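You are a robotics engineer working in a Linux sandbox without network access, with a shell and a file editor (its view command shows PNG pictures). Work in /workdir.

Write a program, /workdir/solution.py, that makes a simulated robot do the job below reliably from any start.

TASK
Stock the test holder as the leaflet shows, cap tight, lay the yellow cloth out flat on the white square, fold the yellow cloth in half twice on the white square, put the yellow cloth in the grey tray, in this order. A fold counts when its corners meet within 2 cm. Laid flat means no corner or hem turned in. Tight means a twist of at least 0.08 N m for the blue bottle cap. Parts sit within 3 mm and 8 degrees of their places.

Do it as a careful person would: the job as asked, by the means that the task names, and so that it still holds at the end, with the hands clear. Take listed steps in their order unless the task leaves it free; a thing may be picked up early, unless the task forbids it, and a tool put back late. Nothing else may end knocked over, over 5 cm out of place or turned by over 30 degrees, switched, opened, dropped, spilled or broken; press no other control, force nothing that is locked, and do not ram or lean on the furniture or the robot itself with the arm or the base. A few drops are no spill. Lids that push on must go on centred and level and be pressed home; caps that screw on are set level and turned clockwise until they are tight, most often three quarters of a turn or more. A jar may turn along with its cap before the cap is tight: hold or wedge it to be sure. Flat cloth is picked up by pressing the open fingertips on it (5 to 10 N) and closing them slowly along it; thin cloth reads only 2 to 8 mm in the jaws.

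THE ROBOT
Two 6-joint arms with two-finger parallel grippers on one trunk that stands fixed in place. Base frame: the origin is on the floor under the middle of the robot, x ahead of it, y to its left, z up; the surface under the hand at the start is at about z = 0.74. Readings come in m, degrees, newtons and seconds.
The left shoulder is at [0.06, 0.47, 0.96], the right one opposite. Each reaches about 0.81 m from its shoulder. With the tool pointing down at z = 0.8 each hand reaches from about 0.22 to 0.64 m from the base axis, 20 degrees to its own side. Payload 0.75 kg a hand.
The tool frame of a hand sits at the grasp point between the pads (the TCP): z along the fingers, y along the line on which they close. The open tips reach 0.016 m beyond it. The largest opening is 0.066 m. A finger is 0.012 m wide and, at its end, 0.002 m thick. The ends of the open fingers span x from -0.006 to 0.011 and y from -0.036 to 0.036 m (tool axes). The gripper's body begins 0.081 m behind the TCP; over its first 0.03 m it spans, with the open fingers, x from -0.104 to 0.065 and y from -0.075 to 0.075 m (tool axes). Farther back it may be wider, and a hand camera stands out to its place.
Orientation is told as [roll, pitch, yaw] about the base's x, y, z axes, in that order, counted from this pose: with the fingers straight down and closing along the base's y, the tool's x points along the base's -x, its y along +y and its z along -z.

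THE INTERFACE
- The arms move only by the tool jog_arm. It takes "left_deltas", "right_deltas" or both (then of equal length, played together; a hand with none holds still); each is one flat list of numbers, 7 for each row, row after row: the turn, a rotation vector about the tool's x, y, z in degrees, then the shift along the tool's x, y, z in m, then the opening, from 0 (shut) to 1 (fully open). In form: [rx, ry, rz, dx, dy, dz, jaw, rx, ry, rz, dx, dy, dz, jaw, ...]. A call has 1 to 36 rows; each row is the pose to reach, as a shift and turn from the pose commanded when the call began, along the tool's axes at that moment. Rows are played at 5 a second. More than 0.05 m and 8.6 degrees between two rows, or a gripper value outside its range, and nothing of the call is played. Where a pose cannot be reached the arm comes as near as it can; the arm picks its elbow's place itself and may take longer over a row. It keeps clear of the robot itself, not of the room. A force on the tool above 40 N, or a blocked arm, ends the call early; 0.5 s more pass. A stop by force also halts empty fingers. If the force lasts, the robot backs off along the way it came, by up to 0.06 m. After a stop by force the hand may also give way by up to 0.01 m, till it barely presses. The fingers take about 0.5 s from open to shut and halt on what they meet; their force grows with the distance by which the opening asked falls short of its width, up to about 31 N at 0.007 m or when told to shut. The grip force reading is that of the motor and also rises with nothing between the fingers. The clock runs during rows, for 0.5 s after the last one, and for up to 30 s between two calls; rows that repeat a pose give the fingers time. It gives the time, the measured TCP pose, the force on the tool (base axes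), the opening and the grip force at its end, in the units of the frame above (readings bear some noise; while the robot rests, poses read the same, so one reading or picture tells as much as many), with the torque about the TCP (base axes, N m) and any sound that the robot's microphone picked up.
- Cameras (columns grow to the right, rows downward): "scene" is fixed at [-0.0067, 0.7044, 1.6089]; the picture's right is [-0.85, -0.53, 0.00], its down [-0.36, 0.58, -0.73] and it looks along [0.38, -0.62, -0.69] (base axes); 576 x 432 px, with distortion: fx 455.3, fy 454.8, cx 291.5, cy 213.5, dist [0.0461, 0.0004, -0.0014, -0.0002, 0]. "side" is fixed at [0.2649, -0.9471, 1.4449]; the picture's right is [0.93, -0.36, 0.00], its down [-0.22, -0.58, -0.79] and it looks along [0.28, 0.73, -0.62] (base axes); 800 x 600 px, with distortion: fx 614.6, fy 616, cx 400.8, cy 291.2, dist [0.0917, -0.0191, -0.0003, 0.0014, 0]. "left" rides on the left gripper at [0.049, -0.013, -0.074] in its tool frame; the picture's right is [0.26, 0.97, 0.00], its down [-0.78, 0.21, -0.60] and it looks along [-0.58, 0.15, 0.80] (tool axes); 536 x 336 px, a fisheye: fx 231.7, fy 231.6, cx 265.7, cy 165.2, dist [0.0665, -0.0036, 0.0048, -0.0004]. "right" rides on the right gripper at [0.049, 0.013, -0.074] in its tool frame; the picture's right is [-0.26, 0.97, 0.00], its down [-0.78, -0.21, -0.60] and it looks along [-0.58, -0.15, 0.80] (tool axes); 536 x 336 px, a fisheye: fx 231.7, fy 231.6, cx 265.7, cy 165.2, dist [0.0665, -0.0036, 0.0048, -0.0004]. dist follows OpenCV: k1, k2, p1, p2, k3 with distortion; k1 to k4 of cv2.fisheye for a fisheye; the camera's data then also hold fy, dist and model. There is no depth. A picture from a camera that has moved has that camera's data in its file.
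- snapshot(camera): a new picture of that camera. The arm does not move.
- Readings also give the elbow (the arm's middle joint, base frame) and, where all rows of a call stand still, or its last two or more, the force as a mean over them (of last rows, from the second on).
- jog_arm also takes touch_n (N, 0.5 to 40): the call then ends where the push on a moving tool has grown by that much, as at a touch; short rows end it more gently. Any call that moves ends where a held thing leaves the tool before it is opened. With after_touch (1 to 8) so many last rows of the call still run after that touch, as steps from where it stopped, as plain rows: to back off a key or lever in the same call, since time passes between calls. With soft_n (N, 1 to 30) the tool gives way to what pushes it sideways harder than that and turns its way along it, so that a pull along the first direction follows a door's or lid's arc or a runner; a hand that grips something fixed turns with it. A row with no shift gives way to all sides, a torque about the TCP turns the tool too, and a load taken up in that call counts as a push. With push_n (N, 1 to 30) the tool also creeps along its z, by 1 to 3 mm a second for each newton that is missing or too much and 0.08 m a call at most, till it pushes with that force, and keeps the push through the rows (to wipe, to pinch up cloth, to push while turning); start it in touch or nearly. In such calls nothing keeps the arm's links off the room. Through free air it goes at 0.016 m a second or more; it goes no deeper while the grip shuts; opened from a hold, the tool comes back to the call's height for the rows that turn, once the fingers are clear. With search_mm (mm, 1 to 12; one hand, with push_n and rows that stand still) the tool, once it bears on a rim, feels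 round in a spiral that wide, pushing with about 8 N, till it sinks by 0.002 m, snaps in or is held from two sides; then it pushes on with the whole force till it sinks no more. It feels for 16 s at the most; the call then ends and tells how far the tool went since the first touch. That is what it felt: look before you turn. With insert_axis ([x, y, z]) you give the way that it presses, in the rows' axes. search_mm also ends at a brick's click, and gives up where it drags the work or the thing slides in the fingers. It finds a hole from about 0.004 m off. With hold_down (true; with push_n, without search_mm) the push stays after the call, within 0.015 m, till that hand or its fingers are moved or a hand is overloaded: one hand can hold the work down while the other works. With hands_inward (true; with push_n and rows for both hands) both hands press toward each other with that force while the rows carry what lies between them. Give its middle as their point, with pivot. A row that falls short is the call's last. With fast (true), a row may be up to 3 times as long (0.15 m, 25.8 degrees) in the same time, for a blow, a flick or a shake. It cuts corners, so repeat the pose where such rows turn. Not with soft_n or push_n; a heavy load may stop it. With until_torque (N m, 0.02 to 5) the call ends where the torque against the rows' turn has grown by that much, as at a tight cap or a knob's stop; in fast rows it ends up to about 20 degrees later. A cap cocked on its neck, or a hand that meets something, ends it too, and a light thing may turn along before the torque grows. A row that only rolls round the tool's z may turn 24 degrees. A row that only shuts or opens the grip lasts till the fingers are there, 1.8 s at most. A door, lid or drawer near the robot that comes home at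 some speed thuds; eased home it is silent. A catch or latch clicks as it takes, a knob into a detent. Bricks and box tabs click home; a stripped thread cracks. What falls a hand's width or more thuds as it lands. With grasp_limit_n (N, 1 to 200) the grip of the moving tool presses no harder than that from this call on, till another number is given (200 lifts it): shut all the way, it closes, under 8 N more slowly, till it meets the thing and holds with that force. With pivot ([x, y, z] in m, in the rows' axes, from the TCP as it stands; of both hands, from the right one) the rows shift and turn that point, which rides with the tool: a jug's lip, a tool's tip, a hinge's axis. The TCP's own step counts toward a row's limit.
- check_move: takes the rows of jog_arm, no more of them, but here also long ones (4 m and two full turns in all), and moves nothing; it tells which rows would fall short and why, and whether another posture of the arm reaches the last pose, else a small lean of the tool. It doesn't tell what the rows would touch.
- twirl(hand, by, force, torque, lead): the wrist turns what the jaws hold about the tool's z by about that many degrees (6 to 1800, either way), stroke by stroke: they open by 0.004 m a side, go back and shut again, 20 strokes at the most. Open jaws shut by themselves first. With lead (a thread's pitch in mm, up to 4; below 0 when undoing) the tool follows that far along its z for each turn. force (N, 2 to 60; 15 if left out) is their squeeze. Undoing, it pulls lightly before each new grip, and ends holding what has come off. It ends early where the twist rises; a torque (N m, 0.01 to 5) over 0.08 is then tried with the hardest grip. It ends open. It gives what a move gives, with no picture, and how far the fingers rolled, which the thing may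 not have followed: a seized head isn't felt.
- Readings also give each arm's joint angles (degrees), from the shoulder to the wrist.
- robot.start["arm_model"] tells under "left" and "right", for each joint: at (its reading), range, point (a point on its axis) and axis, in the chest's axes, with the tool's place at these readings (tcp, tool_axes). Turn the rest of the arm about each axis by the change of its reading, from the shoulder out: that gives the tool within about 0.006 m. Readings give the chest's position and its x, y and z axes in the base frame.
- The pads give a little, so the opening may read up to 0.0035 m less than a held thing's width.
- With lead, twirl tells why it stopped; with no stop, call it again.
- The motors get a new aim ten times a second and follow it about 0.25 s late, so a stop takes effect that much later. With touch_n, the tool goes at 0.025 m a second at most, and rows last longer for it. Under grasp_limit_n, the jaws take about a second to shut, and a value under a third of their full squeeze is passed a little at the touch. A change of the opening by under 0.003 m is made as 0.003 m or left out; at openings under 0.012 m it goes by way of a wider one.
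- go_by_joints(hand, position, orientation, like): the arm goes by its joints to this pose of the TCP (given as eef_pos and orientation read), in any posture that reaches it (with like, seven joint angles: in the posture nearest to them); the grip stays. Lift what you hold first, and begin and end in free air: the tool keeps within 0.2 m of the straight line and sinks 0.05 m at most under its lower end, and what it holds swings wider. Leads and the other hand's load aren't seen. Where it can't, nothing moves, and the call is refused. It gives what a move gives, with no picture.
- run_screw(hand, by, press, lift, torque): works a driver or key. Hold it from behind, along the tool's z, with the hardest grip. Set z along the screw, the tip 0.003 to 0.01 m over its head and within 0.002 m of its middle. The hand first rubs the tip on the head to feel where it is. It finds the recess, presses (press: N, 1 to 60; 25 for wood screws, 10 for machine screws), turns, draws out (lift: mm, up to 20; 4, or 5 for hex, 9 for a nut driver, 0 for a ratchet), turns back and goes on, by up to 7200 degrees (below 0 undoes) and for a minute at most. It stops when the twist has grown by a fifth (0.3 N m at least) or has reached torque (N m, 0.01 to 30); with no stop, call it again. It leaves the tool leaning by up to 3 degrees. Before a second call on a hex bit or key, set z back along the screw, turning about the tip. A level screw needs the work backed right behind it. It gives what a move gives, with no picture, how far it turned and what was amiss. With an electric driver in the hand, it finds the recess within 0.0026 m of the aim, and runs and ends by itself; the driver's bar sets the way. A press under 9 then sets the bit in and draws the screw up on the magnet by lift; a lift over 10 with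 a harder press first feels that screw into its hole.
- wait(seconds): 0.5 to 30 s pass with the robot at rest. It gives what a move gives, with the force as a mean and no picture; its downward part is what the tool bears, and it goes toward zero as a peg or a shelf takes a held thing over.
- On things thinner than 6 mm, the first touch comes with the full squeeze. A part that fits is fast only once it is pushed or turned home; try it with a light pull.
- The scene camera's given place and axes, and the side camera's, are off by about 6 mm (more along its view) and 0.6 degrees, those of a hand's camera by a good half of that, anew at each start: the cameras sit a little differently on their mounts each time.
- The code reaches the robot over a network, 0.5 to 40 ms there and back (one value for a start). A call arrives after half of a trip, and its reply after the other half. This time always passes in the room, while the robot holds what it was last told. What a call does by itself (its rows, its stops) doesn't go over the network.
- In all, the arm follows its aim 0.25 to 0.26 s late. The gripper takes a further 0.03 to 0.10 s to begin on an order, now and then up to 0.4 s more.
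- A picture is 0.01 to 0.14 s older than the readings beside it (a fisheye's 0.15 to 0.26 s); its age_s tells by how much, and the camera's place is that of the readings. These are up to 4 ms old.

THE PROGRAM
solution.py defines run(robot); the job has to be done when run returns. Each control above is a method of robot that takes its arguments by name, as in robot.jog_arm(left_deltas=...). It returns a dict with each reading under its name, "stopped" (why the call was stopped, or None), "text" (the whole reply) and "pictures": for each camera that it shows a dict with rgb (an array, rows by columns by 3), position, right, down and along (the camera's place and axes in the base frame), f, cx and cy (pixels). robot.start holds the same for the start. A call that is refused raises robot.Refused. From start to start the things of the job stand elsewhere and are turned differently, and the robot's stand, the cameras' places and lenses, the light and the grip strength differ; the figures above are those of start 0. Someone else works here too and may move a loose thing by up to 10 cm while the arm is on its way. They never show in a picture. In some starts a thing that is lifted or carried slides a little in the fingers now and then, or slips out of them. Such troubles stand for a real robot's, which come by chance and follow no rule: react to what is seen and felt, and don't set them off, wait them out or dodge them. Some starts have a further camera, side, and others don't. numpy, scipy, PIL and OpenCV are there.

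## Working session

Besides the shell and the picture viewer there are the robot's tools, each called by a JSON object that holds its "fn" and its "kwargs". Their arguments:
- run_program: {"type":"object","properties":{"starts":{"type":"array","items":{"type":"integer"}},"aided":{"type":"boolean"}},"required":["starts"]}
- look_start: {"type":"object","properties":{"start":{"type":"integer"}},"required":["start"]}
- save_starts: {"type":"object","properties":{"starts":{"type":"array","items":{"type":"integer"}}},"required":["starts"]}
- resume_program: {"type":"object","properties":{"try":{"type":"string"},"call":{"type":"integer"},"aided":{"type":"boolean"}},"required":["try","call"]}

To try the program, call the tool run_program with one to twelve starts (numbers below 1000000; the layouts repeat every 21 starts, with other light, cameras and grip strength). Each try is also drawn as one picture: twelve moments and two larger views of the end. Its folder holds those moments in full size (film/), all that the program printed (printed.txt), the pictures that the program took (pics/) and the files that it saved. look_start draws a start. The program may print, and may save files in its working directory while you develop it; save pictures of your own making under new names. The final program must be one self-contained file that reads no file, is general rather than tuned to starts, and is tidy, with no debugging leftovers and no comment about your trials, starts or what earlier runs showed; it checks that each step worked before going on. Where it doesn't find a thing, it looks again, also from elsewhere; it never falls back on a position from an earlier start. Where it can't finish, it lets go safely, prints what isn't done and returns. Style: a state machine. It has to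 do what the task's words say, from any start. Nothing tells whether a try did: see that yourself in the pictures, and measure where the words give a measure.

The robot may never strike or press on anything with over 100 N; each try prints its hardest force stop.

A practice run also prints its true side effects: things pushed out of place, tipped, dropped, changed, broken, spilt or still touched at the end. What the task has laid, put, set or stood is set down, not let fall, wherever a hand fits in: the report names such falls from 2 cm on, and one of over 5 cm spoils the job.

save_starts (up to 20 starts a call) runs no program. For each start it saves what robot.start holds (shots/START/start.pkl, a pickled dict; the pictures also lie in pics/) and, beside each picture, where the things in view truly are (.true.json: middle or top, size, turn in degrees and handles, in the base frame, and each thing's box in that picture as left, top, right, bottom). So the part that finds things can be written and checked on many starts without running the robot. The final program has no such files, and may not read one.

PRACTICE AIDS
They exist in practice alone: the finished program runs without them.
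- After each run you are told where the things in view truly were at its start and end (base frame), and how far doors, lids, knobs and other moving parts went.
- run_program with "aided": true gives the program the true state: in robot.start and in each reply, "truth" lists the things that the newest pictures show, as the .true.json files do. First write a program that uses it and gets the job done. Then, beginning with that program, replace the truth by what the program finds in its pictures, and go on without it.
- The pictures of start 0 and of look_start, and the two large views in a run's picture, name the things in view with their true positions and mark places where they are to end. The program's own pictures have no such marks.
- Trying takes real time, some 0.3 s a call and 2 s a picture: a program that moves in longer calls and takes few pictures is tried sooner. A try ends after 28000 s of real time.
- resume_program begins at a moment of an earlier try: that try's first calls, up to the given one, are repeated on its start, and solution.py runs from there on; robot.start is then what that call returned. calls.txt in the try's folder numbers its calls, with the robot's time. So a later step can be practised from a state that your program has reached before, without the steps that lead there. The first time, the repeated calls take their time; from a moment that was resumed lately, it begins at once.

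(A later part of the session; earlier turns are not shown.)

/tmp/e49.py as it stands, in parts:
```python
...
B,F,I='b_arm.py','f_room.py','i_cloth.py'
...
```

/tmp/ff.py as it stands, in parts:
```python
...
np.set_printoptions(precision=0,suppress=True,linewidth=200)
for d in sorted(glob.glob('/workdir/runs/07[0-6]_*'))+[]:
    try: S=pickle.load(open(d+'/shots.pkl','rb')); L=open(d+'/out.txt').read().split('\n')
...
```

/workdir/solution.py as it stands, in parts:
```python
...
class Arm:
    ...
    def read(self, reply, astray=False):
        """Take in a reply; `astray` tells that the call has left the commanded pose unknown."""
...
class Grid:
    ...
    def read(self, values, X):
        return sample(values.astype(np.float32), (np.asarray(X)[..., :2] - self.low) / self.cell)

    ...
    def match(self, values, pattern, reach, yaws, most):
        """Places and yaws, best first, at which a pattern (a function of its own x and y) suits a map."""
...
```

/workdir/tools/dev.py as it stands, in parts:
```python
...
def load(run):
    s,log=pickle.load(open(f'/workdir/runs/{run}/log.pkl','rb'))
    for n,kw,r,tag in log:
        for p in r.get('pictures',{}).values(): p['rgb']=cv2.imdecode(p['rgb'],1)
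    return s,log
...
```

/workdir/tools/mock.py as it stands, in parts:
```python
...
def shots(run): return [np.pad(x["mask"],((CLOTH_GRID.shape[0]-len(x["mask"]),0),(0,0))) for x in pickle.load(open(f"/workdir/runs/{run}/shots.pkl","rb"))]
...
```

```bash
cd /workdir; python3 tools/clog.py 076_start201 076_start207 076_start208 076_start211 2>&1 | sed -E 's/ (pr|sh)\[[-0-9,]*\]//g; s/\[edge[^]]*\]\]?//g; s/\[(felt|scraped|trails|far corner)[^]]*\][^]]*\]//g' | cut -c1-170; grep -n "^[0-9]* [0-9.]* CLOTH\|Slide\|Lay " runs/076_start201/out.txt | sed -n 8,22p | cut -c1-170
```

```text
=== 076_start201
295 None 0.26 [329,-16] |T 0.28 top61 > Tow 0.5 t2.0
316 None 0.64 [476,53] |T 0.64 top43 > Lay 3.4 near t2.3,2.4 s0.26
345 None 0.54 [296,32] |T 0.54 top32 > Tow 2.0 far [closing stopped [('stopped in row 11 (left hand): the held thing left ] t2.0
374 None 0.71 [429,59] |T 0.71 top33 > Lay 0.7 near [closing stopped [('stopped in row 8 (right hand): the held thing left ] t2.2,2.2 s0.226
404 None 0.83 [351,44] |T 0.81 top23 > Slide 0.2
422 0 1.02 [416,74] |T 0.99 top15 > Slide 0.2
442 None 0.92 [502,166] |T 0.9 top25 > Lay 0.0 near [closing stopped [('stopped in row 10 (right hand): the held thing left] [closing stopped [('stopped in row 3 (left ha
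474 None 0.81 [352,48] |T 0.78 top21 > Slide 0.3
492 None 1.0 [411,73] |T 0.97 top16 > Slide 0.2
511 None 0.9 [501,162] |T 0.88 top26 > Lay 0.2 near [closing stopped [('stopped in row 9 (left hand): the held thing left t] t2.0,2.0 s0.231
543 None 0.86 [348,46] |T 0.83 top24 > Slide 0.3
562 0 1.02 [419,71] |T 0.99 top12 > Slide 0.2
581 None 0.92 [512,172] |T 0.89 top24 > Lay 0.1 near t2.2,2.2 s0.24
610 None 0.85 [349,43] |T 0.82 top22 > Slide 0.3
629 0 1.02 [423,77] |T 0.98 top11 > Slide 0.2
650 None 0.92 [506,168] |T 0.89 top23 > Lay 0.2 near t2.2,2.0 s0.237
677 None 0.85 [349,40] |T 0.82 top22 > Slide 0.3
695 0 1.01 [410,61] |T 0.97 top14 > Slide 0.2
715 None 0.91 [514,169] |T 0.88 top24 > Lay 0.2 near t2.2,2.2 s0.237
742 None 0.85 [349,42] |T 0.82 top22 > Slide 0.3
760 0 1.01 [401,58] |T 0.98 top14 > Slide 0.2
780 None 0.91 [502,163] |T 0.88 top26 > Lay 0.2 near t2.2,1.9 s0.24
809 None 0.84 [352,44] |T 0.83 top21 > Slide 0.3
828 0 1.01 [419,72] |T 0.99 top16 > Slide 0.2
849 None 0.91 [512,172] |T 0.88 top24 > Lay 0.3 near [closing stopped [('stopped in row 9 (left hand): the held thing left t] t2.2,2.2 s0.238
877 None 0.85 [348,43] |T 0.81 top22 > Slide 0.3
895 0 1.02 [414,68] |T 0.98 top11 > Slide 0.2
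914 None 0.91 [507,164] |T 0.88 top25 > Lay 0.1 near [closing stopped [('stopped in row 16 (left hand): the held thing left ] t2.2,2.0 s0.236
942 None 0.84 [349,44] |T 0.81 top22 > Slide 0.2
960 0 1.01 [413,66] |T 0.98 top9 > Slide 0.2
980 None 0.91 [508,164] |T 0.88 top24 > Lay 0.1 near t2.2,2.2 s0.233
1005 None 0.84 [352,44] |T 0.83 top21 > Slide 0.3
1024 0 1.02 [414,66] |T 0.98 top11 > Slide 0.2
1044 None 0.91 [510,165] |T 0.89 top24 > Lay 0.1 near t2.2,1.7 s0.24
1069 None 0.85 [350,44] |T 0.82 top21 > Slide 0.3
1087 0 1.02 [411,67] |T 0.99 top16 > Slide 0.2
1107 None 0.91 [511,177] |T 0.89 top24 > Lay 0.2 near t2.2,2.0 s0.237
1134 None 0.85 [351,46] |T 0.83 top21 > Slide 0.3
1152 0 1.02 [415,73] |T 0.97 top16 > Slide 0.2
1171 None 0.91 [507,169] |T 0.88 top23 > Lay 0.2 near t2.3,2.0 s0.235 [Not done: lay the cloth out flat,fold the cloth twice,put the cloth in] [END 1188 1818.7]
=== 076_start207
314 None 0.28 [364,-225] |T 0.29 top58 > Tow 2.2 t2.6
335 None 0.37 [467,61] |T 0.37 top41 > Lay 0.9 near [closing stopped [('stopped in row 8 (right hand): the held thing left ] [closing stopped [('stopped in row 5 (right h
368 None 0.55 [331,46] |T 0.54 top31 > Lay 0.9 far [closing stopped [('stopped in row 16 (right hand): the held thing left] t9.2,1.9 s0.198
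396 None 0.77 [475,42] |T 0.74 top28 > Lay 0.5 near t1.9,1.9 s0.239
426 None 0.78 [345,31] |T 0.73 top27 > Slide 0.3
444 0 1.01 [431,69] |T 0.97 top11 [FirstFold 2.9 [('l',[428,185],91),('r',[429,-48],91)] turn -91 way [ 0]   t1.9,1.9
470 1 0.52 [428,102] -1 [267,263,259] [129,123,121] gaps [7,8,13,6] sq 139 |T 0.5 top12 d[8,19,246,253,259,266] [SecondFold 3.2 [('l',[323,158],89),('r',[325,59],89)] tur
525 None 0.5 [425,103] |T 0.5 top17 d[33,41,218,248,251,280] > Lay 2.1 near t3.0,2.2 s0.223
551 None 0.37 [294,25] |T 0.37 top31 d[41,155,173,186,249,261] > Tow 0.7 t2.6
578 None 0.34 [511,41] |T 0.34 top37 d[7,139,143,158,177,178] > Lay 2.0 near [closing stopped [('stopped in row 16 (right hand): the held thing left] t3.0,2.2 s0.225
615 None 0.34 [296,45] |T 0.33 top31 d[44,177,181,185,238,272] > Tow 0.9 far t2.2
642 None 0.52 [455,31] |T 0.5 top40 d[21,195,197,214,234,243] > Lay 0.7 near [closing stopped [('stopped in row 16 (right hand): the held thing left] t10.0,1.9 s0.224
673 None 0.76 [348,35] |T 0.72 top26 > Slide 0.3
691 None 0.98 [427,61] |T 0.94 top18 > Slide 0.3
709 0 1.02 [422,71] |T 0.98 top15 [FirstFold 3.0 [('l',[419,187],91),('r',[423,-48],91)] turn -91 way [ 0]   t1.5,1.5
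735 1 0.52 [430,98] 0 [265,263,263] [127,125,125] gaps [3,7,7,4] sq 134 |T 0.49 top14 d[9,18,249,257,257,264] [SecondFold 3.0 [('l',[326,150],90),('r',[326,53],90)] turn 
771 2 0.27 [505,97] 0 [130,137,125] [139,127,129] gaps [7,20,17,8] sq 143 |T 0.26 top27 d[9,18,20,120,123,130] > Stow 1.4 shut1.443 
797 2 0.29 [354,-394] -18 [142,136,132] [143,136,125] gaps [10,7,11,11] sq 574 |T 0.27 top27 d[7,19,21,106,107,108] [the hands find no way to reach the tray] > Lift -1.2 
819 None 0.26 [454,29] |T 0.26 top61 > Lay 1.0 far [closing stopped [('stopped in row 16 (right hand): the held thing left] t1.9,2.6 s0.204
855 None 0.4 [541,18] |T 0.38 top45 > Lay 3.1 near [closing stopped [('stopped in row 8 (left hand): the held thing left t] t2.6,2.2 s0.201
888 None 0.7 [337,31] |T 0.67 top31 > Lay 0.8 far t1.9,1.9 s0.236
918 None 0.79 [471,30] |T 0.77 top25 > Lay 0.4 near t1.9,1.9 s0.234
947 None 0.76 [350,35] |T 0.74 top28 > Slide 0.3
965 None 0.95 [427,70] |T 0.92 top20 > Slide 0.3
983 None 1.0 [420,80] |T 0.94 top20 > Slide 0.2
1004 0 1.0 [424,75] |T 0.94 top19 [FirstFold 2.9 [('l',[430,193],88),('r',[419,-43],88)] turn -88 way [ 0]   [closing stopped [('stopped in row 8 (left hand): the held th
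=== 076_start208
277 None 0.36 [385,-100] |T 0.37 top56 > Tow 0.9 t2.0
298 None 0.59 [461,65] |T 0.58 top51 > Lay 1.9 near [closing stopped [('stopped in row 11 (right hand): the held thing left] t2.0,2.0 s0.169
331 None 0.77 [356,59] |T 0.74 top26 > Slide 0.4
349 None 0.94 [441,83] |T 0.9 top27 > Lay 2.5 near t1.7,0.0 [closing stopped [('stopped in row 19 (right hand): the held thing left] t1.7 s0.224 [spread: the left arm was
383 None 0.7 [332,15] |T 0.68 top29 > Lay 0.8 far [closing stopped [('stopped in row 8 (right hand): the held thing left ] t1.7,2.0 s0.246
411 None 0.84 [474,41] |T 0.8 top29 > Lay 0.5 near t2.0,1.7 s0.239
440 None 0.82 [354,37] |T 0.79 top31 > Slide 0.3
458 None 1.03 [433,71] |T 0.98 top13 > Slide 0.2
478 0 1.04 [486,121] |T 0.98 top9 > Slide 0.4
496 0 1.07 [480,127] |T 1.0 top8 > Slide 0.4
514 0 1.07 [451,155] |T 1.0 top8 > Slide 0.4
532 0 1.06 [433,175] |T 1.0 top9 [FirstFold 2.7 [('l',[430,295],-90),('r',[432,52],90)] turn -90 way [ 0]   [closing stopped [('stopped in row 16 (left hand): the held th
561 1 0.54 [432,121] 0 [263,263,261] [127,131,129] gaps [3,4,7,8] sq 138 |T 0.51 top10 d[4,9,255,257,258,260] [SecondFold 3.7 [('l',[328,173],90),('r',[326,76],90)] turn 
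=== 076_start211
466 None 0.27 [415,19] |T 0.28 top59 > Tow 0.7 [closing stopped [('stopped in row 10 (left hand): the held thing left ] t10.1
491 None 0.39 [471,156] |T 0.39 top41 d[55,100,156,193,204,255] > Lay 0.6 near [closing stopped [('stopped in row 9 (left hand): the held thing left t] [closing stopped [
520 None 0.56 [333,71] |T 0.54 top34 > Lay 1.5 far [closing stopped [('stopped in row 8 (left hand): the held thing left t] t2.1,2.1 s0.22
553 None 0.71 [478,52] |T 0.69 top22 > Lay 0.2 near t6.9,2.3 s0.238
580 None 0.81 [356,47] |T 0.77 top26 > Slide 0.4
598 None 1.01 [425,87] |T 0.97 top12 > Slide 0.2
617 None 0.98 [503,162] |T 0.92 top13 > Slide 0.4
635 0 1.05 [419,244] |T 1.0 top10 > Slide 0.5
653 0 1.05 [415,249] |T 1.0 top11 > Slide 0.2
671 0 1.04 [421,254] |T 0.98 top11 > Slide 0.5
689 0 1.06 [419,257] |T 1.0 top11 > Slide 0.5
707 0 1.05 [414,263] |T 0.99 top12 > Slide 0.2
726 0 1.03 [422,270] |T 0.98 top11 [FirstFold 5.3 [('l',[430,386],-94),('r',[409,150],78)] turn -86 way [ ]   [closing stopped [('stopped in row 9 (left hand): the held t
757 1 0.48 [436,197] -6 [256,264,254] [116,122,126] gaps [7,14,12,13] sq 164 |T 0.48 top20 d[16,23,245,251,253,260] [SecondFold 4.5 [('l',[341,253],84),('r',[331,164],77)
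805 2 0.27 [389,206] 0 [129,137,125] [145,132,127] gaps [3,16,20,7] sq 151 |T 0.27 top30 d[8,11,18,35,38,47] > Tow 4.3 t3.2
832 None 0.26 [483,-33] |T 0.26 top38 d[14,18,30,37,50,67] > Tow 0.2 t2.3
859 None 0.28 [395,53] |T 0.28 top30 d[13,24,32,33,56,56] > Tow 0.9 t2.1
886 None 0.36 [481,11] |T 0.37 top32 d[36,55,106,125,128,157] > Tow 0.5 t0.0 t2.1
912 None 0.43 [442,159] |T 0.41 top36 > Tow 1.1 t2.1
933 None 0.45 [449,29] |T 0.44 top35 > Lay 0.9 near [closing stopped [('stopped in row 13 (right hand): the held thing left] t2.1,2.1 s0.235
964 None 0.44 [306,67] |T 0.44 top33 > Tow 0.3 t2.1
985 None 0.81 [426,21] |T 0.77 top32 > Lay 0.4 near t2.1,1.9 s0.203
1014 None 0.79 [352,42] |T 0.76 top22 > Slide 0.3
1032 None 0.97 [425,79] |T 0.91 top12 > Slide 0.2
1051 None 0.91 [506,153] |T 0.86 top19 > Lay 0.4 near [closing stopped [('stopped in row 8 (left hand): the held thing left t] [closing stopped [('stopped in row 3 (right
1085 None 0.79 [352,60] |T 0.76 top24 > Slide 0.3
1103 None 0.97 [429,100] |T 0.92 top12 > Slide 0.2
1123 None 0.93 [507,179] |T 0.88 top13 > Lay 0.5 near t1.9,1.9 s0.232 lead!
1154 None 0.89 [362,36] |T 0.84 top31 > Slide 0.3
1172 0 1.02 [421,52] |T 0.96 top12 > Slide 0.2
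1191 None 0.95 [516,148] |T 0.91 top23 > Slide 0.4
1209 0 1.05 [418,248] |T 0.99 top12 > Slide 0.2 [STOPPED] [END 1216 1864.4]
94:   Slide 0.2 [('l', [438, 148], -36), ('r', [436, -64], 45)] turn 0 way 
97:422 640.1 CLOTH 0 1.02  [416, 74] 0 [255, 253, 257] [255, 253, 253] gaps [6, 11, 4, 14] sq 346 tray 418 
99:   Slide 0.2 [('l', [528, 186], -25)] turn 0 way 
104:442 665.7 CLOTH None 0.92  [502, 166] 2 [253, 237, 223] [253, 235, 250] gaps [17, 6, 37, 4] sq 265 tray 501 
106:   Lay 0.0 [('l', [412, 260], -89), ('r', [418, 42], 91)] turn -2 way [-1.  0.]
112:474 713.4 CLOTH None 0.81  [352, 48] 1 [207, 197, 203] [258, 255, 254] gaps [16, 5, 9, 7] sq 375 tray 393 
114:   Slide 0.3 [('l', [434, 160], -35), ('r', [436, -62], 45)] turn 0 way 
117:492 738.3 CLOTH None 1.0  [411, 73] 2 [255, 247, 257] [255, 252, 243] gaps [14, 8, 20, 5] sq 355 tray 413 
119:   Slide 0.2 [('l', [522, 183], -25)] turn -2 way 
123:511 763.1 CLOTH None 0.9  [501, 162] 4 [256, 236, 216] [249, 234, 219] gaps [16, 8, 52, 5] sq 272 tray 497 
125:   Lay 0.2 [('l', [414, 254], -88), ('r', [422, 36], 92)] turn -2 way [-1.  0.]
129:543 810.5 CLOTH None 0.86  [348, 46] 1 [213, 211, 209] [261, 255, 253] gaps [10, 4, 10, 8] sq 378 tray 391 
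131:   Slide 0.3 [('l', [434, 158], -35), ('r', [438, -64], 45)] turn -1 way 
135:562 836.4 CLOTH 0 1.02  [419, 71] 1 [257, 253, 259] [258, 251, 249] gaps [13, 6, 13, 6] sq 355 tray 414 
137:   Slide 0.2 [('l', [526, 185], -25)] turn -2 way 
```

```bash
cd /workdir; cat > /tmp/ff2.py <<'E'
import pickle,sys,re,glob,numpy as np
np.set_printoptions(precision=0,suppress=True,linewidth=200)
for d in sorted(glob.glob('/workdir/runs/0[4-7]*_*')):
    try: L=open(d+'/out.txt').read().split('\n')
    except Exception: continue
    if not any(re.match(r'\s+(SecondFold|Flip) ',l) for l in L): continue
    try: S=pickle.load(open(d+'/shots.pkl','rb'))
    except Exception: continue
    src=open(d+'/solution.py').read(); par=re.findall(r'OUTSIDE, INSIDE[^=]*= ([^\n]*)',src)[:1]
    call=None
    for i,l in enumerate(L):
        if 'CLOTH' in l: call=int(l.split()[0])
        if re.match(r'\s+(SecondFold|Flip) ',l):
            k=[j for j,s in enumerate(S) if s['call']==call]
            if not k or k[0]+1>=len(S) or not S[k[0]]['true'] or not S[k[0]+1]['true']: continue
            k=k[0]; A=(np.array(S[k]['true']['own_corners'])-[0,0,.74])*1e3; B=(np.array(S[k+1]['true']['own_corners'])-[0,0,.74])*1e3
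            o=np.argsort(A[:,0]); n=o[:2]; f=o[2:]; sh='?'
            if k>0 and S[k-1]['true'] and S[k-1]['area']>.9:
                P=np.array(S[k-1]['true']['own_corners']); n=n[np.argsort(P[n,0])]; f=f[np.argsort(P[f,0])]; sh='T,B'
            far=B[f].mean(0)
            print(d[-12:].lstrip('/s'),call,par[0][:22] if par else '',sh,'near T-B',(A[n[0]]-A[n[1]])[:2],'z',A[n,2],'-> T',(B[n[0]]-far),'B',(B[n[1]]-far),'farT-B',(B[f[0]]-B[f[1]])[:2])
E
python3 /tmp/ff2.py
```

```text
045_start11 478 0.005, 0.04, 6.5, 2.5, T,B near T-B [  3. 259.] z [1. 1.] -> T [-2.  7.  8.] B [-1. -1. -2.] farT-B [ 2. -2.]
045_start13 709 0.005, 0.04, 6.5, 2.5, T,B near T-B [-13.  -6.] z [2. 1.] -> T [ -6. -14.  -2.] B [ 8. -4. -4.] farT-B [-2. 28.]
045_start16 557 0.005, 0.04, 6.5, 2.5, T,B near T-B [16. -8.] z [1. 7.] -> T [-16.  25.  22.] B [-22.  -3.   8.] farT-B [ -4. -16.]
045_start20 457 0.005, 0.04, 6.5, 2.5, T,B near T-B [3. 4.] z [1. 8.] -> T [-10.  12.  20.] B [-6. -2.  3.] farT-B [-1. -5.]
046_start23 492 0.005, 0.04, 6.5, 2.5, T,B near T-B [ 3. -1.] z [ 1. 12.] -> T [ 6. 30. -8.] B [ 2. 18. -7.] farT-B [-3.  1.]
046_start34 417 0.005, 0.04, 6.5, 2.5, T,B near T-B [  0. -10.] z [ 1. 12.] -> T [-4. 26. -6.] B [-6. 22. -6.] farT-B [-1. -2.]
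046_start38 252 0.005, 0.04, 6.5, 2.5, T,B near T-B [  0. 258.] z [1. 2.] -> T [  5. -20.   8.] B [-3. 13. -2.] farT-B [-6. 30.]
046_start39 507 0.005, 0.04, 6.5, 2.5, T,B near T-B [0. 3.] z [1. 1.] -> T [-6.  2. -1.] B [-10. -11.  -1.] farT-B [ 17. 100.]
046_start41 293 0.005, 0.04, 6.5, 2.5, T,B near T-B [-1. -5.] z [2. 2.] -> T [ 4. 26.  0.] B [ 6. 32.  0.] farT-B [-15. -26.]
046_start42 382 0.005, 0.04, 6.5, 2.5, T,B near T-B [-1. -3.] z [3. 3.] -> T [  2.  26. -11.] B [  2.  18. -11.] farT-B [-3.  7.]
046_start59 296 0.005, 0.04, 6.5, 2.5, T,B near T-B [ 0. -2.] z [1. 2.] -> T [  2.  45. -15.] B [  0.  42. -15.] farT-B [-4. -4.]
046_start62 467 0.005, 0.04, 6.5, 2.5, T,B near T-B [-4. -1.] z [1. 5.] -> T [ -6.  45. -10.] B [-4. 44. -9.] farT-B [-5. -6.]
048_start38 237 0.005, 0.04, 6.5, 2.5 T,B near T-B [-1.  1.] z [1. 2.] -> T [  2. -84.  -6.] B [  4. -80.  -4.] farT-B [ 31. 149.]
048_start47 301 0.005, 0.04, 6.5, 2.5 T,B near T-B [ 0. -1.] z [1. 2.] -> T [ -6. -14.  -9.] B [ -6. -12.  -6.] farT-B [ 1. 11.]
048_start59 206 0.005, 0.04, 6.5, 2.5 T,B near T-B [  4. -12.] z [1. 2.] -> T [ 12. -12. -10.] B [ 9. -8. -9.] farT-B [-14.  21.]
048_start62 384 0.005, 0.04, 6.5, 2.5 T,B near T-B [-1. -1.] z [1. 6.] -> T [  -3. -104.   -3.] B [ 13. -88.   1.] farT-B [ 46. 155.]
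048_start80 265 0.005, 0.04, 6.5, 2.5 T,B near T-B [-1.  0.] z [1. 1.] -> T [-12.   9. -11.] B [-10.  10. -11.] farT-B [ 7. 14.]
051_start59 600 0.005, 0.04, 6.5, 2.5 T,B near T-B [ 2. -4.] z [1. 2.] -> T [ 6. -6. -3.] B [10. 12. -3.] farT-B [-1. 16.]
051_start59 811 0.005, 0.04, 6.5, 2.5 T,B near T-B [-2.  3.] z [1. 9.] -> T [  3. -10. -14.] B [ 30.   3. -13.] farT-B [16. 20.]
051_start59 1261 0.005, 0.04, 6.5, 2.5 T,B near T-B [-1. -3.] z [1. 7.] -> T [ 36. -24. -17.] B [ 58.  -6. -17.] farT-B [35. 25.]
060_start38 250 0.004, 0.036, 0.0016,  ? near T-B [-6. -2.] z [1. 3.] -> T [-14.  42.   0.] B [-24.  26.   0.] farT-B [-29.   9.]
061_start38 250 0.004, 0.036, 0.0016,  ? near T-B [-6. -2.] z [1. 3.] -> T [-26.  45.   0.] B [-32. -19.   3.] farT-B [-31.  10.]
062_start38 250 0.005, 0.036, 0.0018,  ? near T-B [-6. -2.] z [1. 3.] -> T [13. -2. 12.] B [13.  2. 13.] farT-B [-10. -21.]
064_start38 250 0.005, 0.026, 0.0015,  ? near T-B [-6. -2.] z [1. 3.] -> T [ 6. -6.  4.] B [16. -3. -2.] farT-B [-2. -2.]
066_start105 553 0.005, 0.026, 0.0015,  T,B near T-B [ 5. -3.] z [12.  4.] -> T [ 5. -7.  0.] B [-3. -8.  7.] farT-B [2. 0.]
066_start107 451 0.005, 0.026, 0.0015,  T,B near T-B [5. 1.] z [2. 1.] -> T [-8.  2.  7.] B [-4. -6.  8.] farT-B [-1.  3.]
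066_start108 688 0.005, 0.026, 0.0015,  T,B near T-B [5. 2.] z [7. 1.] -> T [ 20. -12.   6.] B [-132.  -60.    9.] farT-B [-7.  1.]
066_start116 601 0.005, 0.026, 0.0015,  T,B near T-B [-5. -2.] z [3. 3.] -> T [ 6. -2.  0.] B [-4. -2.  3.] farT-B [-1.  3.]
067_start118 484 0.005, 0.026, 0.0015,  T,B near T-B [-6. -1.] z [1. 1.] -> T [-258.    2.    0.] B [-252.    4.    0.] farT-B [-9. 11.]
067_start118 507 0.005, 0.026, 0.0015,  ? near T-B [-6. -1.] z [1. 1.] -> T [-258.    2.    0.] B [-252.    4.    0.] farT-B [-9. 11.]
067_start118 526 0.005, 0.026, 0.0015,  ? near T-B [-6. -1.] z [1. 1.] -> T [-258.    2.    0.] B [-252.    4.    0.] farT-B [-9. 11.]
067_start118 545 0.005, 0.026, 0.0015,  ? near T-B [-6. -1.] z [1. 1.] -> T [-258.    2.    0.] B [-252.    4.    0.] farT-B [-9. 11.]
067_start118 564 0.005, 0.026, 0.0015,  ? near T-B [-6. -1.] z [1. 1.] -> T [-258.    2.    0.] B [-252.    4.    0.] farT-B [-9. 11.]
067_start118 583 0.005, 0.026, 0.0015,  ? near T-B [-6. -1.] z [1. 1.] -> T [-258.    2.    0.] B [-252.    4.    0.] farT-B [-9. 11.]
067_start118 602 0.005, 0.026, 0.0015,  ? near T-B [-6. -1.] z [1. 1.] -> T [-258.    2.    0.] B [-252.    4.    0.] farT-B [-9. 11.]
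067_start118 625 0.005, 0.026, 0.0015,  ? near T-B [-6. -1.] z [1. 1.] -> T [-258.    2.    0.] B [-252.    4.    0.] farT-B [-9. 11.]
067_start118 648 0.005, 0.026, 0.0015,  ? near T-B [-6. -1.] z [1. 1.] -> T [-258.    2.    0.] B [-252.    4.    0.] farT-B [-9. 11.]
067_start118 667 0.005, 0.026, 0.0015,  ? near T-B [-6. -1.] z [1. 1.] -> T [-258.    2.    0.] B [-252.    4.    0.] farT-B [-9. 11.]
067_start118 686 0.005, 0.026, 0.0015,  ? near T-B [-6. -1.] z [1. 1.] -> T [-258.    2.    0.] B [-252.    4.    0.] farT-B [-9. 11.]
067_start118 705 0.005, 0.026, 0.0015,  ? near T-B [-6. -1.] z [1. 1.] -> T [-258.    2.    0.] B [-252.    4.    0.] farT-B [-9. 11.]
067_start118 728 0.005, 0.026, 0.0015,  ? near T-B [-6. -1.] z [1. 1.] -> T [-258.    2.    0.] B [-252.    4.    0.] farT-B [-9. 11.]
067_start118 747 0.005, 0.026, 0.0015,  ? near T-B [-6. -1.] z [1. 1.] -> T [-258.    2.    0.] B [-252.    4.    0.] farT-B [-9. 11.]
067_start118 766 0.005, 0.026, 0.0015,  ? near T-B [-6. -1.] z [1. 1.] -> T [-258.    2.    0.] B [-252.    4.    0.] farT-B [-9. 11.]
067_start118 785 0.005, 0.026, 0.0015,  ? near T-B [-6. -1.] z [1. 1.] -> T [-258.    2.    0.] B [-252.    4.    0.] farT-B [-9. 11.]
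067_start118 804 0.005, 0.026, 0.0015,  ? near T-B [-6. -1.] z [1. 1.] -> T [-258.    2.    0.] B [-252.    4.    0.] farT-B [-9. 11.]
067_start118 823 0.005, 0.026, 0.0015,  ? near T-B [-6. -1.] z [1. 1.] -> T [-258.    2.    0.] B [-252.    4.    0.] farT-B [-9. 11.]
067_start118 842 0.005, 0.026, 0.0015,  ? near T-B [-6. -1.] z [1. 1.] -> T [-258.    2.    0.] B [-252.    4.    0.] farT-B [-9. 11.]
067_start118 861 0.005, 0.026, 0.0015,  ? near T-B [-6. -1.] z [1. 1.] -> T [-258.    2.    0.] B [-252.    4.    0.] farT-B [-9. 11.]
067_start118 880 0.005, 0.026, 0.0015,  ? near T-B [-6. -1.] z [1. 1.] -> T [-258.    2.    0.] B [-252.    4.    0.] farT-B [-9. 11.]
067_start118 903 0.005, 0.026, 0.0015,  ? near T-B [-6. -1.] z [1. 1.] -> T [-258.    2.    0.] B [-252.    4.    0.] farT-B [-9. 11.]
067_start118 922 0.005, 0.026, 0.0015,  ? near T-B [-6. -1.] z [1. 1.] -> T [-258.    2.    0.] B [-252.    4.    0.] farT-B [-9. 11.]
067_start118 941 0.005, 0.026, 0.0015,  ? near T-B [-6. -1.] z [1. 1.] -> T [-258.    2.    0.] B [-252.    4.    0.] farT-B [-9. 11.]
067_start118 960 0.005, 0.026, 0.0015,  ? near T-B [-6. -1.] z [1. 1.] -> T [-258.    2.    0.] B [-252.    4.    0.] farT-B [-9. 11.]
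067_start118 979 0.005, 0.026, 0.0015,  ? near T-B [-6. -1.] z [1. 1.] -> T [-258.    2.    0.] B [-252.    4.    0.] farT-B [-9. 11.]
067_start118 998 0.005, 0.026, 0.0015,  ? near T-B [-6. -1.] z [1. 1.] -> T [-258.    2.    0.] B [-252.    4.    0.] farT-B [-9. 11.]
067_start118 1017 0.005, 0.026, 0.0015,  ? near T-B [-6. -1.] z [1. 1.] -> T [-258.    2.    0.] B [-252.    4.    0.] farT-B [-9. 11.]
067_start118 1036 0.005, 0.026, 0.0015,  ? near T-B [-6. -1.] z [1. 1.] -> T [-258.    2.    0.] B [-252.    4.    0.] farT-B [-9. 11.]
067_start118 1055 0.005, 0.026, 0.0015,  ? near T-B [-6. -1.] z [1. 1.] -> T [-258.    2.    0.] B [-252.    4.    0.] farT-B [-9. 11.]
067_start118 1074 0.005, 0.026, 0.0015,  ? near T-B [-6. -1.] z [1. 1.] -> T [-258.    2.    0.] B [-252.    4.    0.] farT-B [-9. 11.]
067_start121 603 0.005, 0.026, 0.0015,  T,B near T-B [-6. -3.] z [2. 2.] -> T [-4.  5.  6.] B [-114.  -66.   17.] farT-B [-6.  8.]
067_start122 812 0.005, 0.026, 0.0015,  T,B near T-B [-5. -5.] z [10.  1.] -> T [-250.   -6.    7.] B [-236.    8.   -8.] farT-B [-17.   7.]
067_start123 481 0.005, 0.026, 0.0015,  T,B near T-B [-5. -1.] z [9. 1.] -> T [-258.   16.    8.] B [-254.   18.    0.] farT-B [-3.  9.]
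067_start123 504 0.005, 0.026, 0.0015,  ? near T-B [-5. -1.] z [9. 1.] -> T [ 2. -0.  5.] B [-88. -50.  16.] farT-B [-5. 11.]
067_start124 564 0.005, 0.026, 0.0015,  T,B near T-B [0. 2.] z [1. 1.] -> T [-255.   -4.    2.] B [-253.   -2.   -1.] farT-B [-4. -3.]
067_start124 590 0.005, 0.026, 0.0015,  ? near T-B [-2. -2.] z [4. 2.] -> T [-255.   -4.    2.] B [-253.   -2.   -1.] farT-B [-4. -3.]
067_start124 609 0.005, 0.026, 0.0015,  ? near T-B [-2. -2.] z [4. 2.] -> T [-255.   -4.    2.] B [-253.   -2.   -1.] farT-B [-4. -3.]
067_start124 632 0.005, 0.026, 0.0015,  ? near T-B [-2. -2.] z [4. 2.] -> T [-255.   -4.    2.] B [-253.   -2.   -1.] farT-B [-4. -3.]
067_start124 651 0.005, 0.026, 0.0015,  ? near T-B [-2. -2.] z [4. 2.] -> T [-255.   -4.    2.] B [-253.   -2.   -1.] farT-B [-4. -3.]
067_start124 670 0.005, 0.026, 0.0015,  ? near T-B [-2. -2.] z [4. 2.] -> T [-255.   -4.    2.] B [-253.   -2.   -1.] farT-B [-4. -3.]
067_start124 689 0.005, 0.026, 0.0015,  ? near T-B [-2. -2.] z [4. 2.] -> T [-255.   -4.    2.] B [-253.   -2.   -1.] farT-B [-4. -3.]
067_start124 708 0.005, 0.026, 0.0015,  ? near T-B [-2. -2.] z [4. 2.] -> T [-255.   -4.    2.] B [-253.   -2.   -1.] farT-B [-4. -3.]
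067_start124 727 0.005, 0.026, 0.0015,  ? near T-B [-2. -2.] z [4. 2.] -> T [-255.   -4.    2.] B [-253.   -2.   -1.] farT-B [-4. -3.]
067_start124 746 0.005, 0.026, 0.0015,  ? near T-B [-2. -2.] z [4. 2.] -> T [-255.   -4.    2.] B [-253.   -2.   -1.] farT-B [-4. -3.]
067_start124 765 0.005, 0.026, 0.0015,  ? near T-B [-2. -2.] z [4. 2.] -> T [-255.   -4.    2.] B [-253.   -2.   -1.] farT-B [-4. -3.]
067_start124 784 0.005, 0.026, 0.0015,  ? near T-B [-2. -2.] z [4. 2.] -> T [-255.   -4.    2.] B [-253.   -2.   -1.] farT-B [-4. -3.]
067_start124 803 0.005, 0.026, 0.0015,  ? near T-B [-2. -2.] z [4. 2.] -> T [-255.   -4.    2.] B [-253.   -2.   -1.] farT-B [-4. -3.]
067_start124 826 0.005, 0.026, 0.0015,  ? near T-B [-2. -2.] z [4. 2.] -> T [-255.   -4.    2.] B [-253.   -2.   -1.] farT-B [-4. -3.]
067_start124 845 0.005, 0.026, 0.0015,  ? near T-B [-2. -2.] z [4. 2.] -> T [-255.   -4.    2.] B [-253.   -2.   -1.] farT-B [-4. -3.]
067_start124 868 0.005, 0.026, 0.0015,  ? near T-B [-2. -2.] z [4. 2.] -> T [-255.   -4.    2.] B [-253.   -2.   -1.] farT-B [-4. -3.]
067_start124 887 0.005, 0.026, 0.0015,  ? near T-B [-2. -2.] z [4. 2.] -> T [-255.   -4.    2.] B [-253.   -2.   -1.] farT-B [-4. -3.]
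067_start124 906 0.005, 0.026, 0.0015,  ? near T-B [-2. -2.] z [4. 2.] -> T [-255.   -4.    2.] B [-253.   -2.   -1.] farT-B [-4. -3.]
067_start124 925 0.005, 0.026, 0.0015,  ? near T-B [-2. -2.] z [4. 2.] -> T [-255.   -4.    2.] B [-253.   -2.   -1.] farT-B [-4. -3.]
067_start124 944 0.005, 0.026, 0.0015,  ? near T-B [-2. -2.] z [4. 2.] -> T [-255.   -4.    2.] B [-253.   -2.   -1.] farT-B [-4. -3.]
067_start124 963 0.005, 0.026, 0.0015,  ? near T-B [-2. -2.] z [4. 2.] -> T [-255.   -4.    2.] B [-253.   -2.   -1.] farT-B [-4. -3.]
067_start124 982 0.005, 0.026, 0.0015,  ? near T-B [-2. -2.] z [4. 2.] -> T [-255.   -4.    2.] B [-253.   -2.   -1.] farT-B [-4. -3.]
067_start124 1001 0.005, 0.026, 0.0015,  ? near T-B [-2. -2.] z [4. 2.] -> T [-255.   -4.    2.] B [-253.   -2.   -1.] farT-B [-4. -3.]
067_start124 1020 0.005, 0.026, 0.0015,  ? near T-B [-2. -2.] z [4. 2.] -> T [-255.   -4.    2.] B [-253.   -2.   -1.] farT-B [-4. -3.]
067_start124 1039 0.005, 0.026, 0.0015,  ? near T-B [-2. -2.] z [4. 2.] -> T [-255.   -4.    2.] B [-253.   -2.   -1.] farT-B [-4. -3.]
067_start124 1058 0.005, 0.026, 0.0015,  ? near T-B [-2. -2.] z [4. 2.] -> T [-255.   -4.    2.] B [-253.   -2.   -1.] farT-B [-4. -3.]
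067_start124 1077 0.005, 0.026, 0.0015,  ? near T-B [-2. -2.] z [4. 2.] -> T [-255.   -4.    2.] B [-253.   -2.   -1.] farT-B [-4. -3.]
067_start124 1096 0.005, 0.026, 0.0015,  ? near T-B [-2. -2.] z [4. 2.] -> T [-255.   -4.    2.] B [-253.   -2.   -1.] farT-B [-4. -3.]
067_start124 1115 0.005, 0.026, 0.0015,  ? near T-B [-2. -2.] z [4. 2.] -> T [-255.   -4.    2.] B [-253.   -2.   -1.] farT-B [-4. -3.]
067_start127 747 0.005, 0.026, 0.0015,  T,B near T-B [-6. -6.] z [1. 1.] -> T [-257.   10.   -8.] B [-251.   16.   -8.] farT-B [-8.  1.]
067_start127 766 0.005, 0.026, 0.0015,  ? near T-B [-6. -6.] z [1. 1.] -> T [-257.   10.   -8.] B [-251.   16.   -8.] farT-B [-8.  1.]
067_start127 785 0.005, 0.026, 0.0015,  ? near T-B [-6. -6.] z [1. 1.] -> T [-257.   10.   -8.] B [-251.   16.   -8.] farT-B [-8.  1.]
067_start127 804 0.005, 0.026, 0.0015,  ? near T-B [-6. -6.] z [1. 1.] -> T [-257.   10.   -8.] B [-251.   16.   -8.] farT-B [-8.  1.]
067_start127 823 0.005, 0.026, 0.0015,  ? near T-B [-6. -6.] z [1. 1.] -> T [-257.   10.   -8.] B [-251.   16.   -8.] farT-B [-8.  1.]
067_start127 846 0.005, 0.026, 0.0015,  ? near T-B [-6. -6.] z [1. 1.] -> T [-257.   10.   -8.] B [-251.   16.   -8.] farT-B [-8.  1.]
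067_start127 865 0.005, 0.026, 0.0015,  ? near T-B [-6. -6.] z [1. 1.] -> T [-257.   10.   -8.] B [-251.   16.   -8.] farT-B [-8.  1.]
067_start127 884 0.005, 0.026, 0.0015,  ? near T-B [-6. -6.] z [1. 1.] -> T [-257.   10.   -8.] B [-251.   16.   -8.] farT-B [-8.  1.]
067_start127 907 0.005, 0.026, 0.0015,  ? near T-B [-6. -6.] z [1. 1.] -> T [-257.   10.   -8.] B [-251.   16.   -8.] farT-B [-8.  1.]
067_start127 926 0.005, 0.026, 0.0015,  ? near T-B [-6. -6.] z [1. 1.] -> T [-257.   10.   -8.] B [-251.   16.   -8.] farT-B [-8.  1.]
067_start127 945 0.005, 0.026, 0.0015,  ? near T-B [-6. -6.] z [1. 1.] -> T [-257.   10.   -8.] B [-251.   16.   -8.] farT-B [-8.  1.]
067_start127 964 0.005, 0.026, 0.0015,  ? near T-B [-6. -6.] z [1. 1.] -> T [-257.   10.   -8.] B [-251.   16.   -8.] farT-B [-8.  1.]
067_start127 983 0.005, 0.026, 0.0015,  ? near T-B [-6. -6.] z [1. 1.] -> T [-257.   10.   -8.] B [-251.   16.   -8.] farT-B [-8.  1.]
067_start127 1002 0.005, 0.026, 0.0015,  ? near T-B [-6. -6.] z [1. 1.] -> T [-257.   10.   -8.] B [-251.   16.   -8.] farT-B [-8.  1.]
067_start127 1021 0.005, 0.026, 0.0015,  ? near T-B [-6. -6.] z [1. 1.] -> T [-257.   10.   -8.] B [-251.   16.   -8.] farT-B [-8.  1.]
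067_start134 606 0.005, 0.026, 0.0015,  T,B near T-B [1. 2.] z [3. 2.] -> T [-20.  10.  11.] B [  1. -10.  20.] farT-B [12. 16.]
067_start134 951 0.005, 0.026, 0.0015,  T,B near T-B [-3. -7.] z [3. 4.] -> T [-2. -2.  7.] B [-124.  -79.   22.] farT-B [-5.  4.]
076_start200 498 0.005, 0.027, 0.0015,  T,B near T-B [-3. -4.] z [2. 2.] -> T [-260.   -4.    3.] B [-237.   -7.    4.] farT-B [-24.  20.]
076_start202 378 0.005, 0.027, 0.0015,  T,B near T-B [-9. -2.] z [4. 3.] -> T [17.  0. -1.] B [-92. -76.  17.] farT-B [-10.  19.]
076_start203 635 0.005, 0.027, 0.0015,  T,B near T-B [ -7. -30.] z [3. 1.] -> T [-257.  -10.    1.] B [-246.   29.    4.] farT-B [-10.  -6.]
076_start203 925 0.005, 0.027, 0.0015,  T,B near T-B [-6.  5.] z [1. 1.] -> T [-261.  -24.   10.] B [-225.  -21.    0.] farT-B [-20.  18.]
076_start205 547 0.005, 0.027, 0.0015,  T,B near T-B [-8. -4.] z [1. 1.] -> T [0. 0. 7.] B [-104.  -76.   21.] farT-B [-14.  16.]
076_start205 919 0.005, 0.027, 0.0015,  T,B near T-B [-6. -5.] z [1. 2.] -> T [22. -5.  0.] B [2. 5. 0.] farT-B [-10.  12.]
076_start206 616 0.005, 0.027, 0.0015,  T,B near T-B [ 4. -1.] z [11.  1.] -> T [ 38. -25.  -1.] B [ -2. -15.   3.] farT-B [-4. -6.]
076_start207 470 0.005, 0.027, 0.0015,  T,B near T-B [-7. -4.] z [2. 1.] -> T [-264.  -12.    5.] B [-234.    2.   -4.] farT-B [-33.  23.]
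076_start207 735 0.005, 0.027, 0.0015,  T,B near T-B [-8. -3.] z [1. 1.] -> T [4. 9. 0.] B [-96. -73.  15.] farT-B [-9. 18.]
076_start209 545 0.005, 0.027, 0.0015,  T,B near T-B [  1. -10.] z [3. 1.] -> T [11. -4.  7.] B [-2.  4. 16.] farT-B [-6. 11.]
076_start210 641 0.005, 0.027, 0.0015,  T,B near T-B [3. 0.] z [5. 1.] -> T [ 3. -4.  4.] B [ -7. -10.   3.] farT-B [-4. -1.]
076_start211 757 0.005, 0.027, 0.0015,  T,B near T-B [-10. -20.] z [1. 5.] -> T [ 11. -38.  11.] B [ 0. -2.  3.] farT-B [-10. -15.]
```

```bash
cd /workdir; sed -i "s#07\[0-6\]_\*#0[56][0-9]_*#" /tmp/ff.py; python3 /tmp/ff.py | cut -c1-140; ex(){ sed -n '/^class FirstFold/,/^class SecondFold/p' runs/$1/solution.py; }; diff <(ex 066_start105) <(ex 076_start200); diff <(ex 067_start121) <(ex 076_start200) | head -20; sed -n '/^class SecondFold/,/^class Stow/p' runs/062_start38/solution.py | grep -v '"""' | sed -n '3,22p;38,80p' | cut -c1-170
```

```text
066_start105 527 ['90', '90'] sq y 34 spot-mid [-11. -10.] near T-B [ 5. -3.] far T-B [ 3. -2.] ['0.0021', '0.0021']
066_start107 425 ['89', '89'] sq y 90 spot-mid [2. 7.] near T-B [5. 1.] far T-B [3. 4.] ['0.002', '0.002']
066_start108 528 ['90', '90'] sq y 68 spot-mid [-3. -5.] near T-B [-6. -1.] far T-B [-8.  1.] ['0.0017', '0.0018']
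066_start108 658 ['90', '90'] sq y 85 spot-mid [-3. -3.] near T-B [5. 2.] far T-B [-2.  1.] ['0.002', '0.0018']
066_start112 760 ['-86', '78'] sq y 270 spot-mid [-3. -4.] near T-B [-18. -10.] far T-B [-19.  10.] ['0.0021', '0.0017']
066_start114 452 ['92', '92'] sq y 84 spot-mid [-1.  2.] near T-B [12. 26.] far T-B [16. -3.] ['0.0022', '0.002']
066_start114 620 ['89', '89'] sq y 77 spot-mid [-3.  1.] near T-B [1. 2.] far T-B [1. 8.] ['0.002', '0.002']
066_start116 572 ['89', '89'] sq y 163 spot-mid [-2. -2.] near T-B [-5. -2.] far T-B [-4.  7.] ['0.0019', '0.0019']
067_start118 455 ['90', '90'] sq y 62 spot-mid [3. 2.] near T-B [-6. -1.] far T-B [-9. 11.] ['0.0022', '0.002']
067_start121 577 ['91', '91'] sq y 116 spot-mid [6. 3.] near T-B [-6. -3.] far T-B [-5. 10.] ['0.002', '0.0018']
067_start122 786 ['-87', '93'] sq y 76 spot-mid [-14. -11.] near T-B [-5. -5.] far T-B [-10.   7.] ['0.0018', '0.0019']
067_start123 455 ['91', '91'] sq y 69 spot-mid [-3. -2.] near T-B [-5. -1.] far T-B [-3.  9.] ['0.0015', '0.0019']
067_start124 535 ['-90', '90'] sq y 169 spot-mid [-6.  0.] near T-B [0. 2.] far T-B [ 0. -2.] ['0.0019', '0.0017']
067_start127 721 ['-89', '83'] sq y 268 spot-mid [ 3. -2.] near T-B [-6. -6.] far T-B [-8.  1.] ['0.0023', '0.0021']
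067_start134 580 ['90', '90'] sq y 175 spot-mid [ 7. -2.] near T-B [1. 2.] far T-B [14. 17.] ['0.0021', '0.0021']
067_start134 922 ['90', '90'] sq y 169 spot-mid [ 4. -3.] near T-B [-3. -7.] far T-B [-5.  7.] ['0.0021', '0.0021']
    INSETS, SPREAD, BOTH_LAYERS = (0.012, 0.018), 0.002, 0.0032
    HANG, SPARE, SHORT, RELEASE = CLOTH_SIDE - EdgePinch.INSIDE, 0.035, 0.004, 0.014

    def __init__(self, hands, pinches, turn, hem):
        super().__init__(hands, pinches, turn)
        self.middle, way = hem + [CLOTH_SIDE / 4, 0.0], flat(0)
        start = hem - way * self.SPARE
        self.rise = [(self.here, 0.03, 0.0), (self.here, 0.12, 0.5), (start, self.HANG + 0.035, 1.0)]
        self.fall = [(start + way * 0.005, self.HANG + 0.015, 1.0), (hem + way * 0.15, 0.072, 1.0)]
        self.come_back_to(hem, 0.0)
        self.rate(self.rise + self.fall + self.back + self.leave)

    def is_level(self, pinch, height, share):
        return True

    def come_back_to(self, hem, heading):
        self.way, share = flat(heading), 1 + heading / self.turn
        end = hem + self.way * (EdgePinch.INSIDE - self.SHORT)
        self.back = [(hem + self.way * 0.09, 0.068, share), (end + self.way * 0.014, 0.04, share), (end, self.RELEASE, share)]
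        self.leave = [(end - self.way * 0.022, self.RELEASE, share), (end - self.way * 0.022, 0.07, share)]
        hands, hem, corners = self.hands, self.middle - [CLOTH_SIDE / 4, 0.0], []
        for pinch, inset, side in zip(self.pinches, self.INSETS, (toward(90), toward(-90))):
            view, spot = hands.place.look(pinch.arm), hem + side[:2] * 0.035
            spot = spot + flat(0) * (hands.edge(view, spot, toward(0), 0.05) or 0.0)
            spot = spot + side[:2] * (0.028 - inset - (hands.edge(view, spot + side[:2] * 0.028 + flat(0) * 0.018, -side, 0.03) or 0.0))
            corners.append(spot + flat(0) * (hands.edge(view, spot, toward(0), 0.015) or 0.0))
        heading = np.clip(heading_of(corners[0] - corners[1]) - 90, -12, 12)
        note("free end", corners[0] * 1e3, corners[1] * 1e3, heading, hem * 1e3)
        return corners[0] + flat(heading - 90) * width / 2, heading

    def run(self):
        hands, poses = self.hands, {pinch.arm: pinch.pose for pinch in self.pinches}
        hands.hover(poses, self.pinches[0].span)
        hands.shift(poses, UP * 0.025)
        for pinch, inset, sense in zip(self.pinches, self.INSETS, (1, -1)):
            pinch.move_to_edge(sense * np.cross(UP, pinch.inward), inset)
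        hands.scrape(self.pinches)
        width = norm(self.pinches[0].spot - self.pinches[1].spot) + self.SPREAD
        self.follow(self.rise, width, 0.022, rest=4)
        self.follow(self.fall, width, 0.018, rest=2)
        self.come_back_to(*self.free_end(width))
        self.follow(self.back, width, 0.012)
        hands.lead(self.ways(self.leave[:1], width)[0], step=0.005, opening=0.044)
        hands.lead(self.ways(self.leave[1:], width)[0], step=0.015)


class Stow(Course):
```

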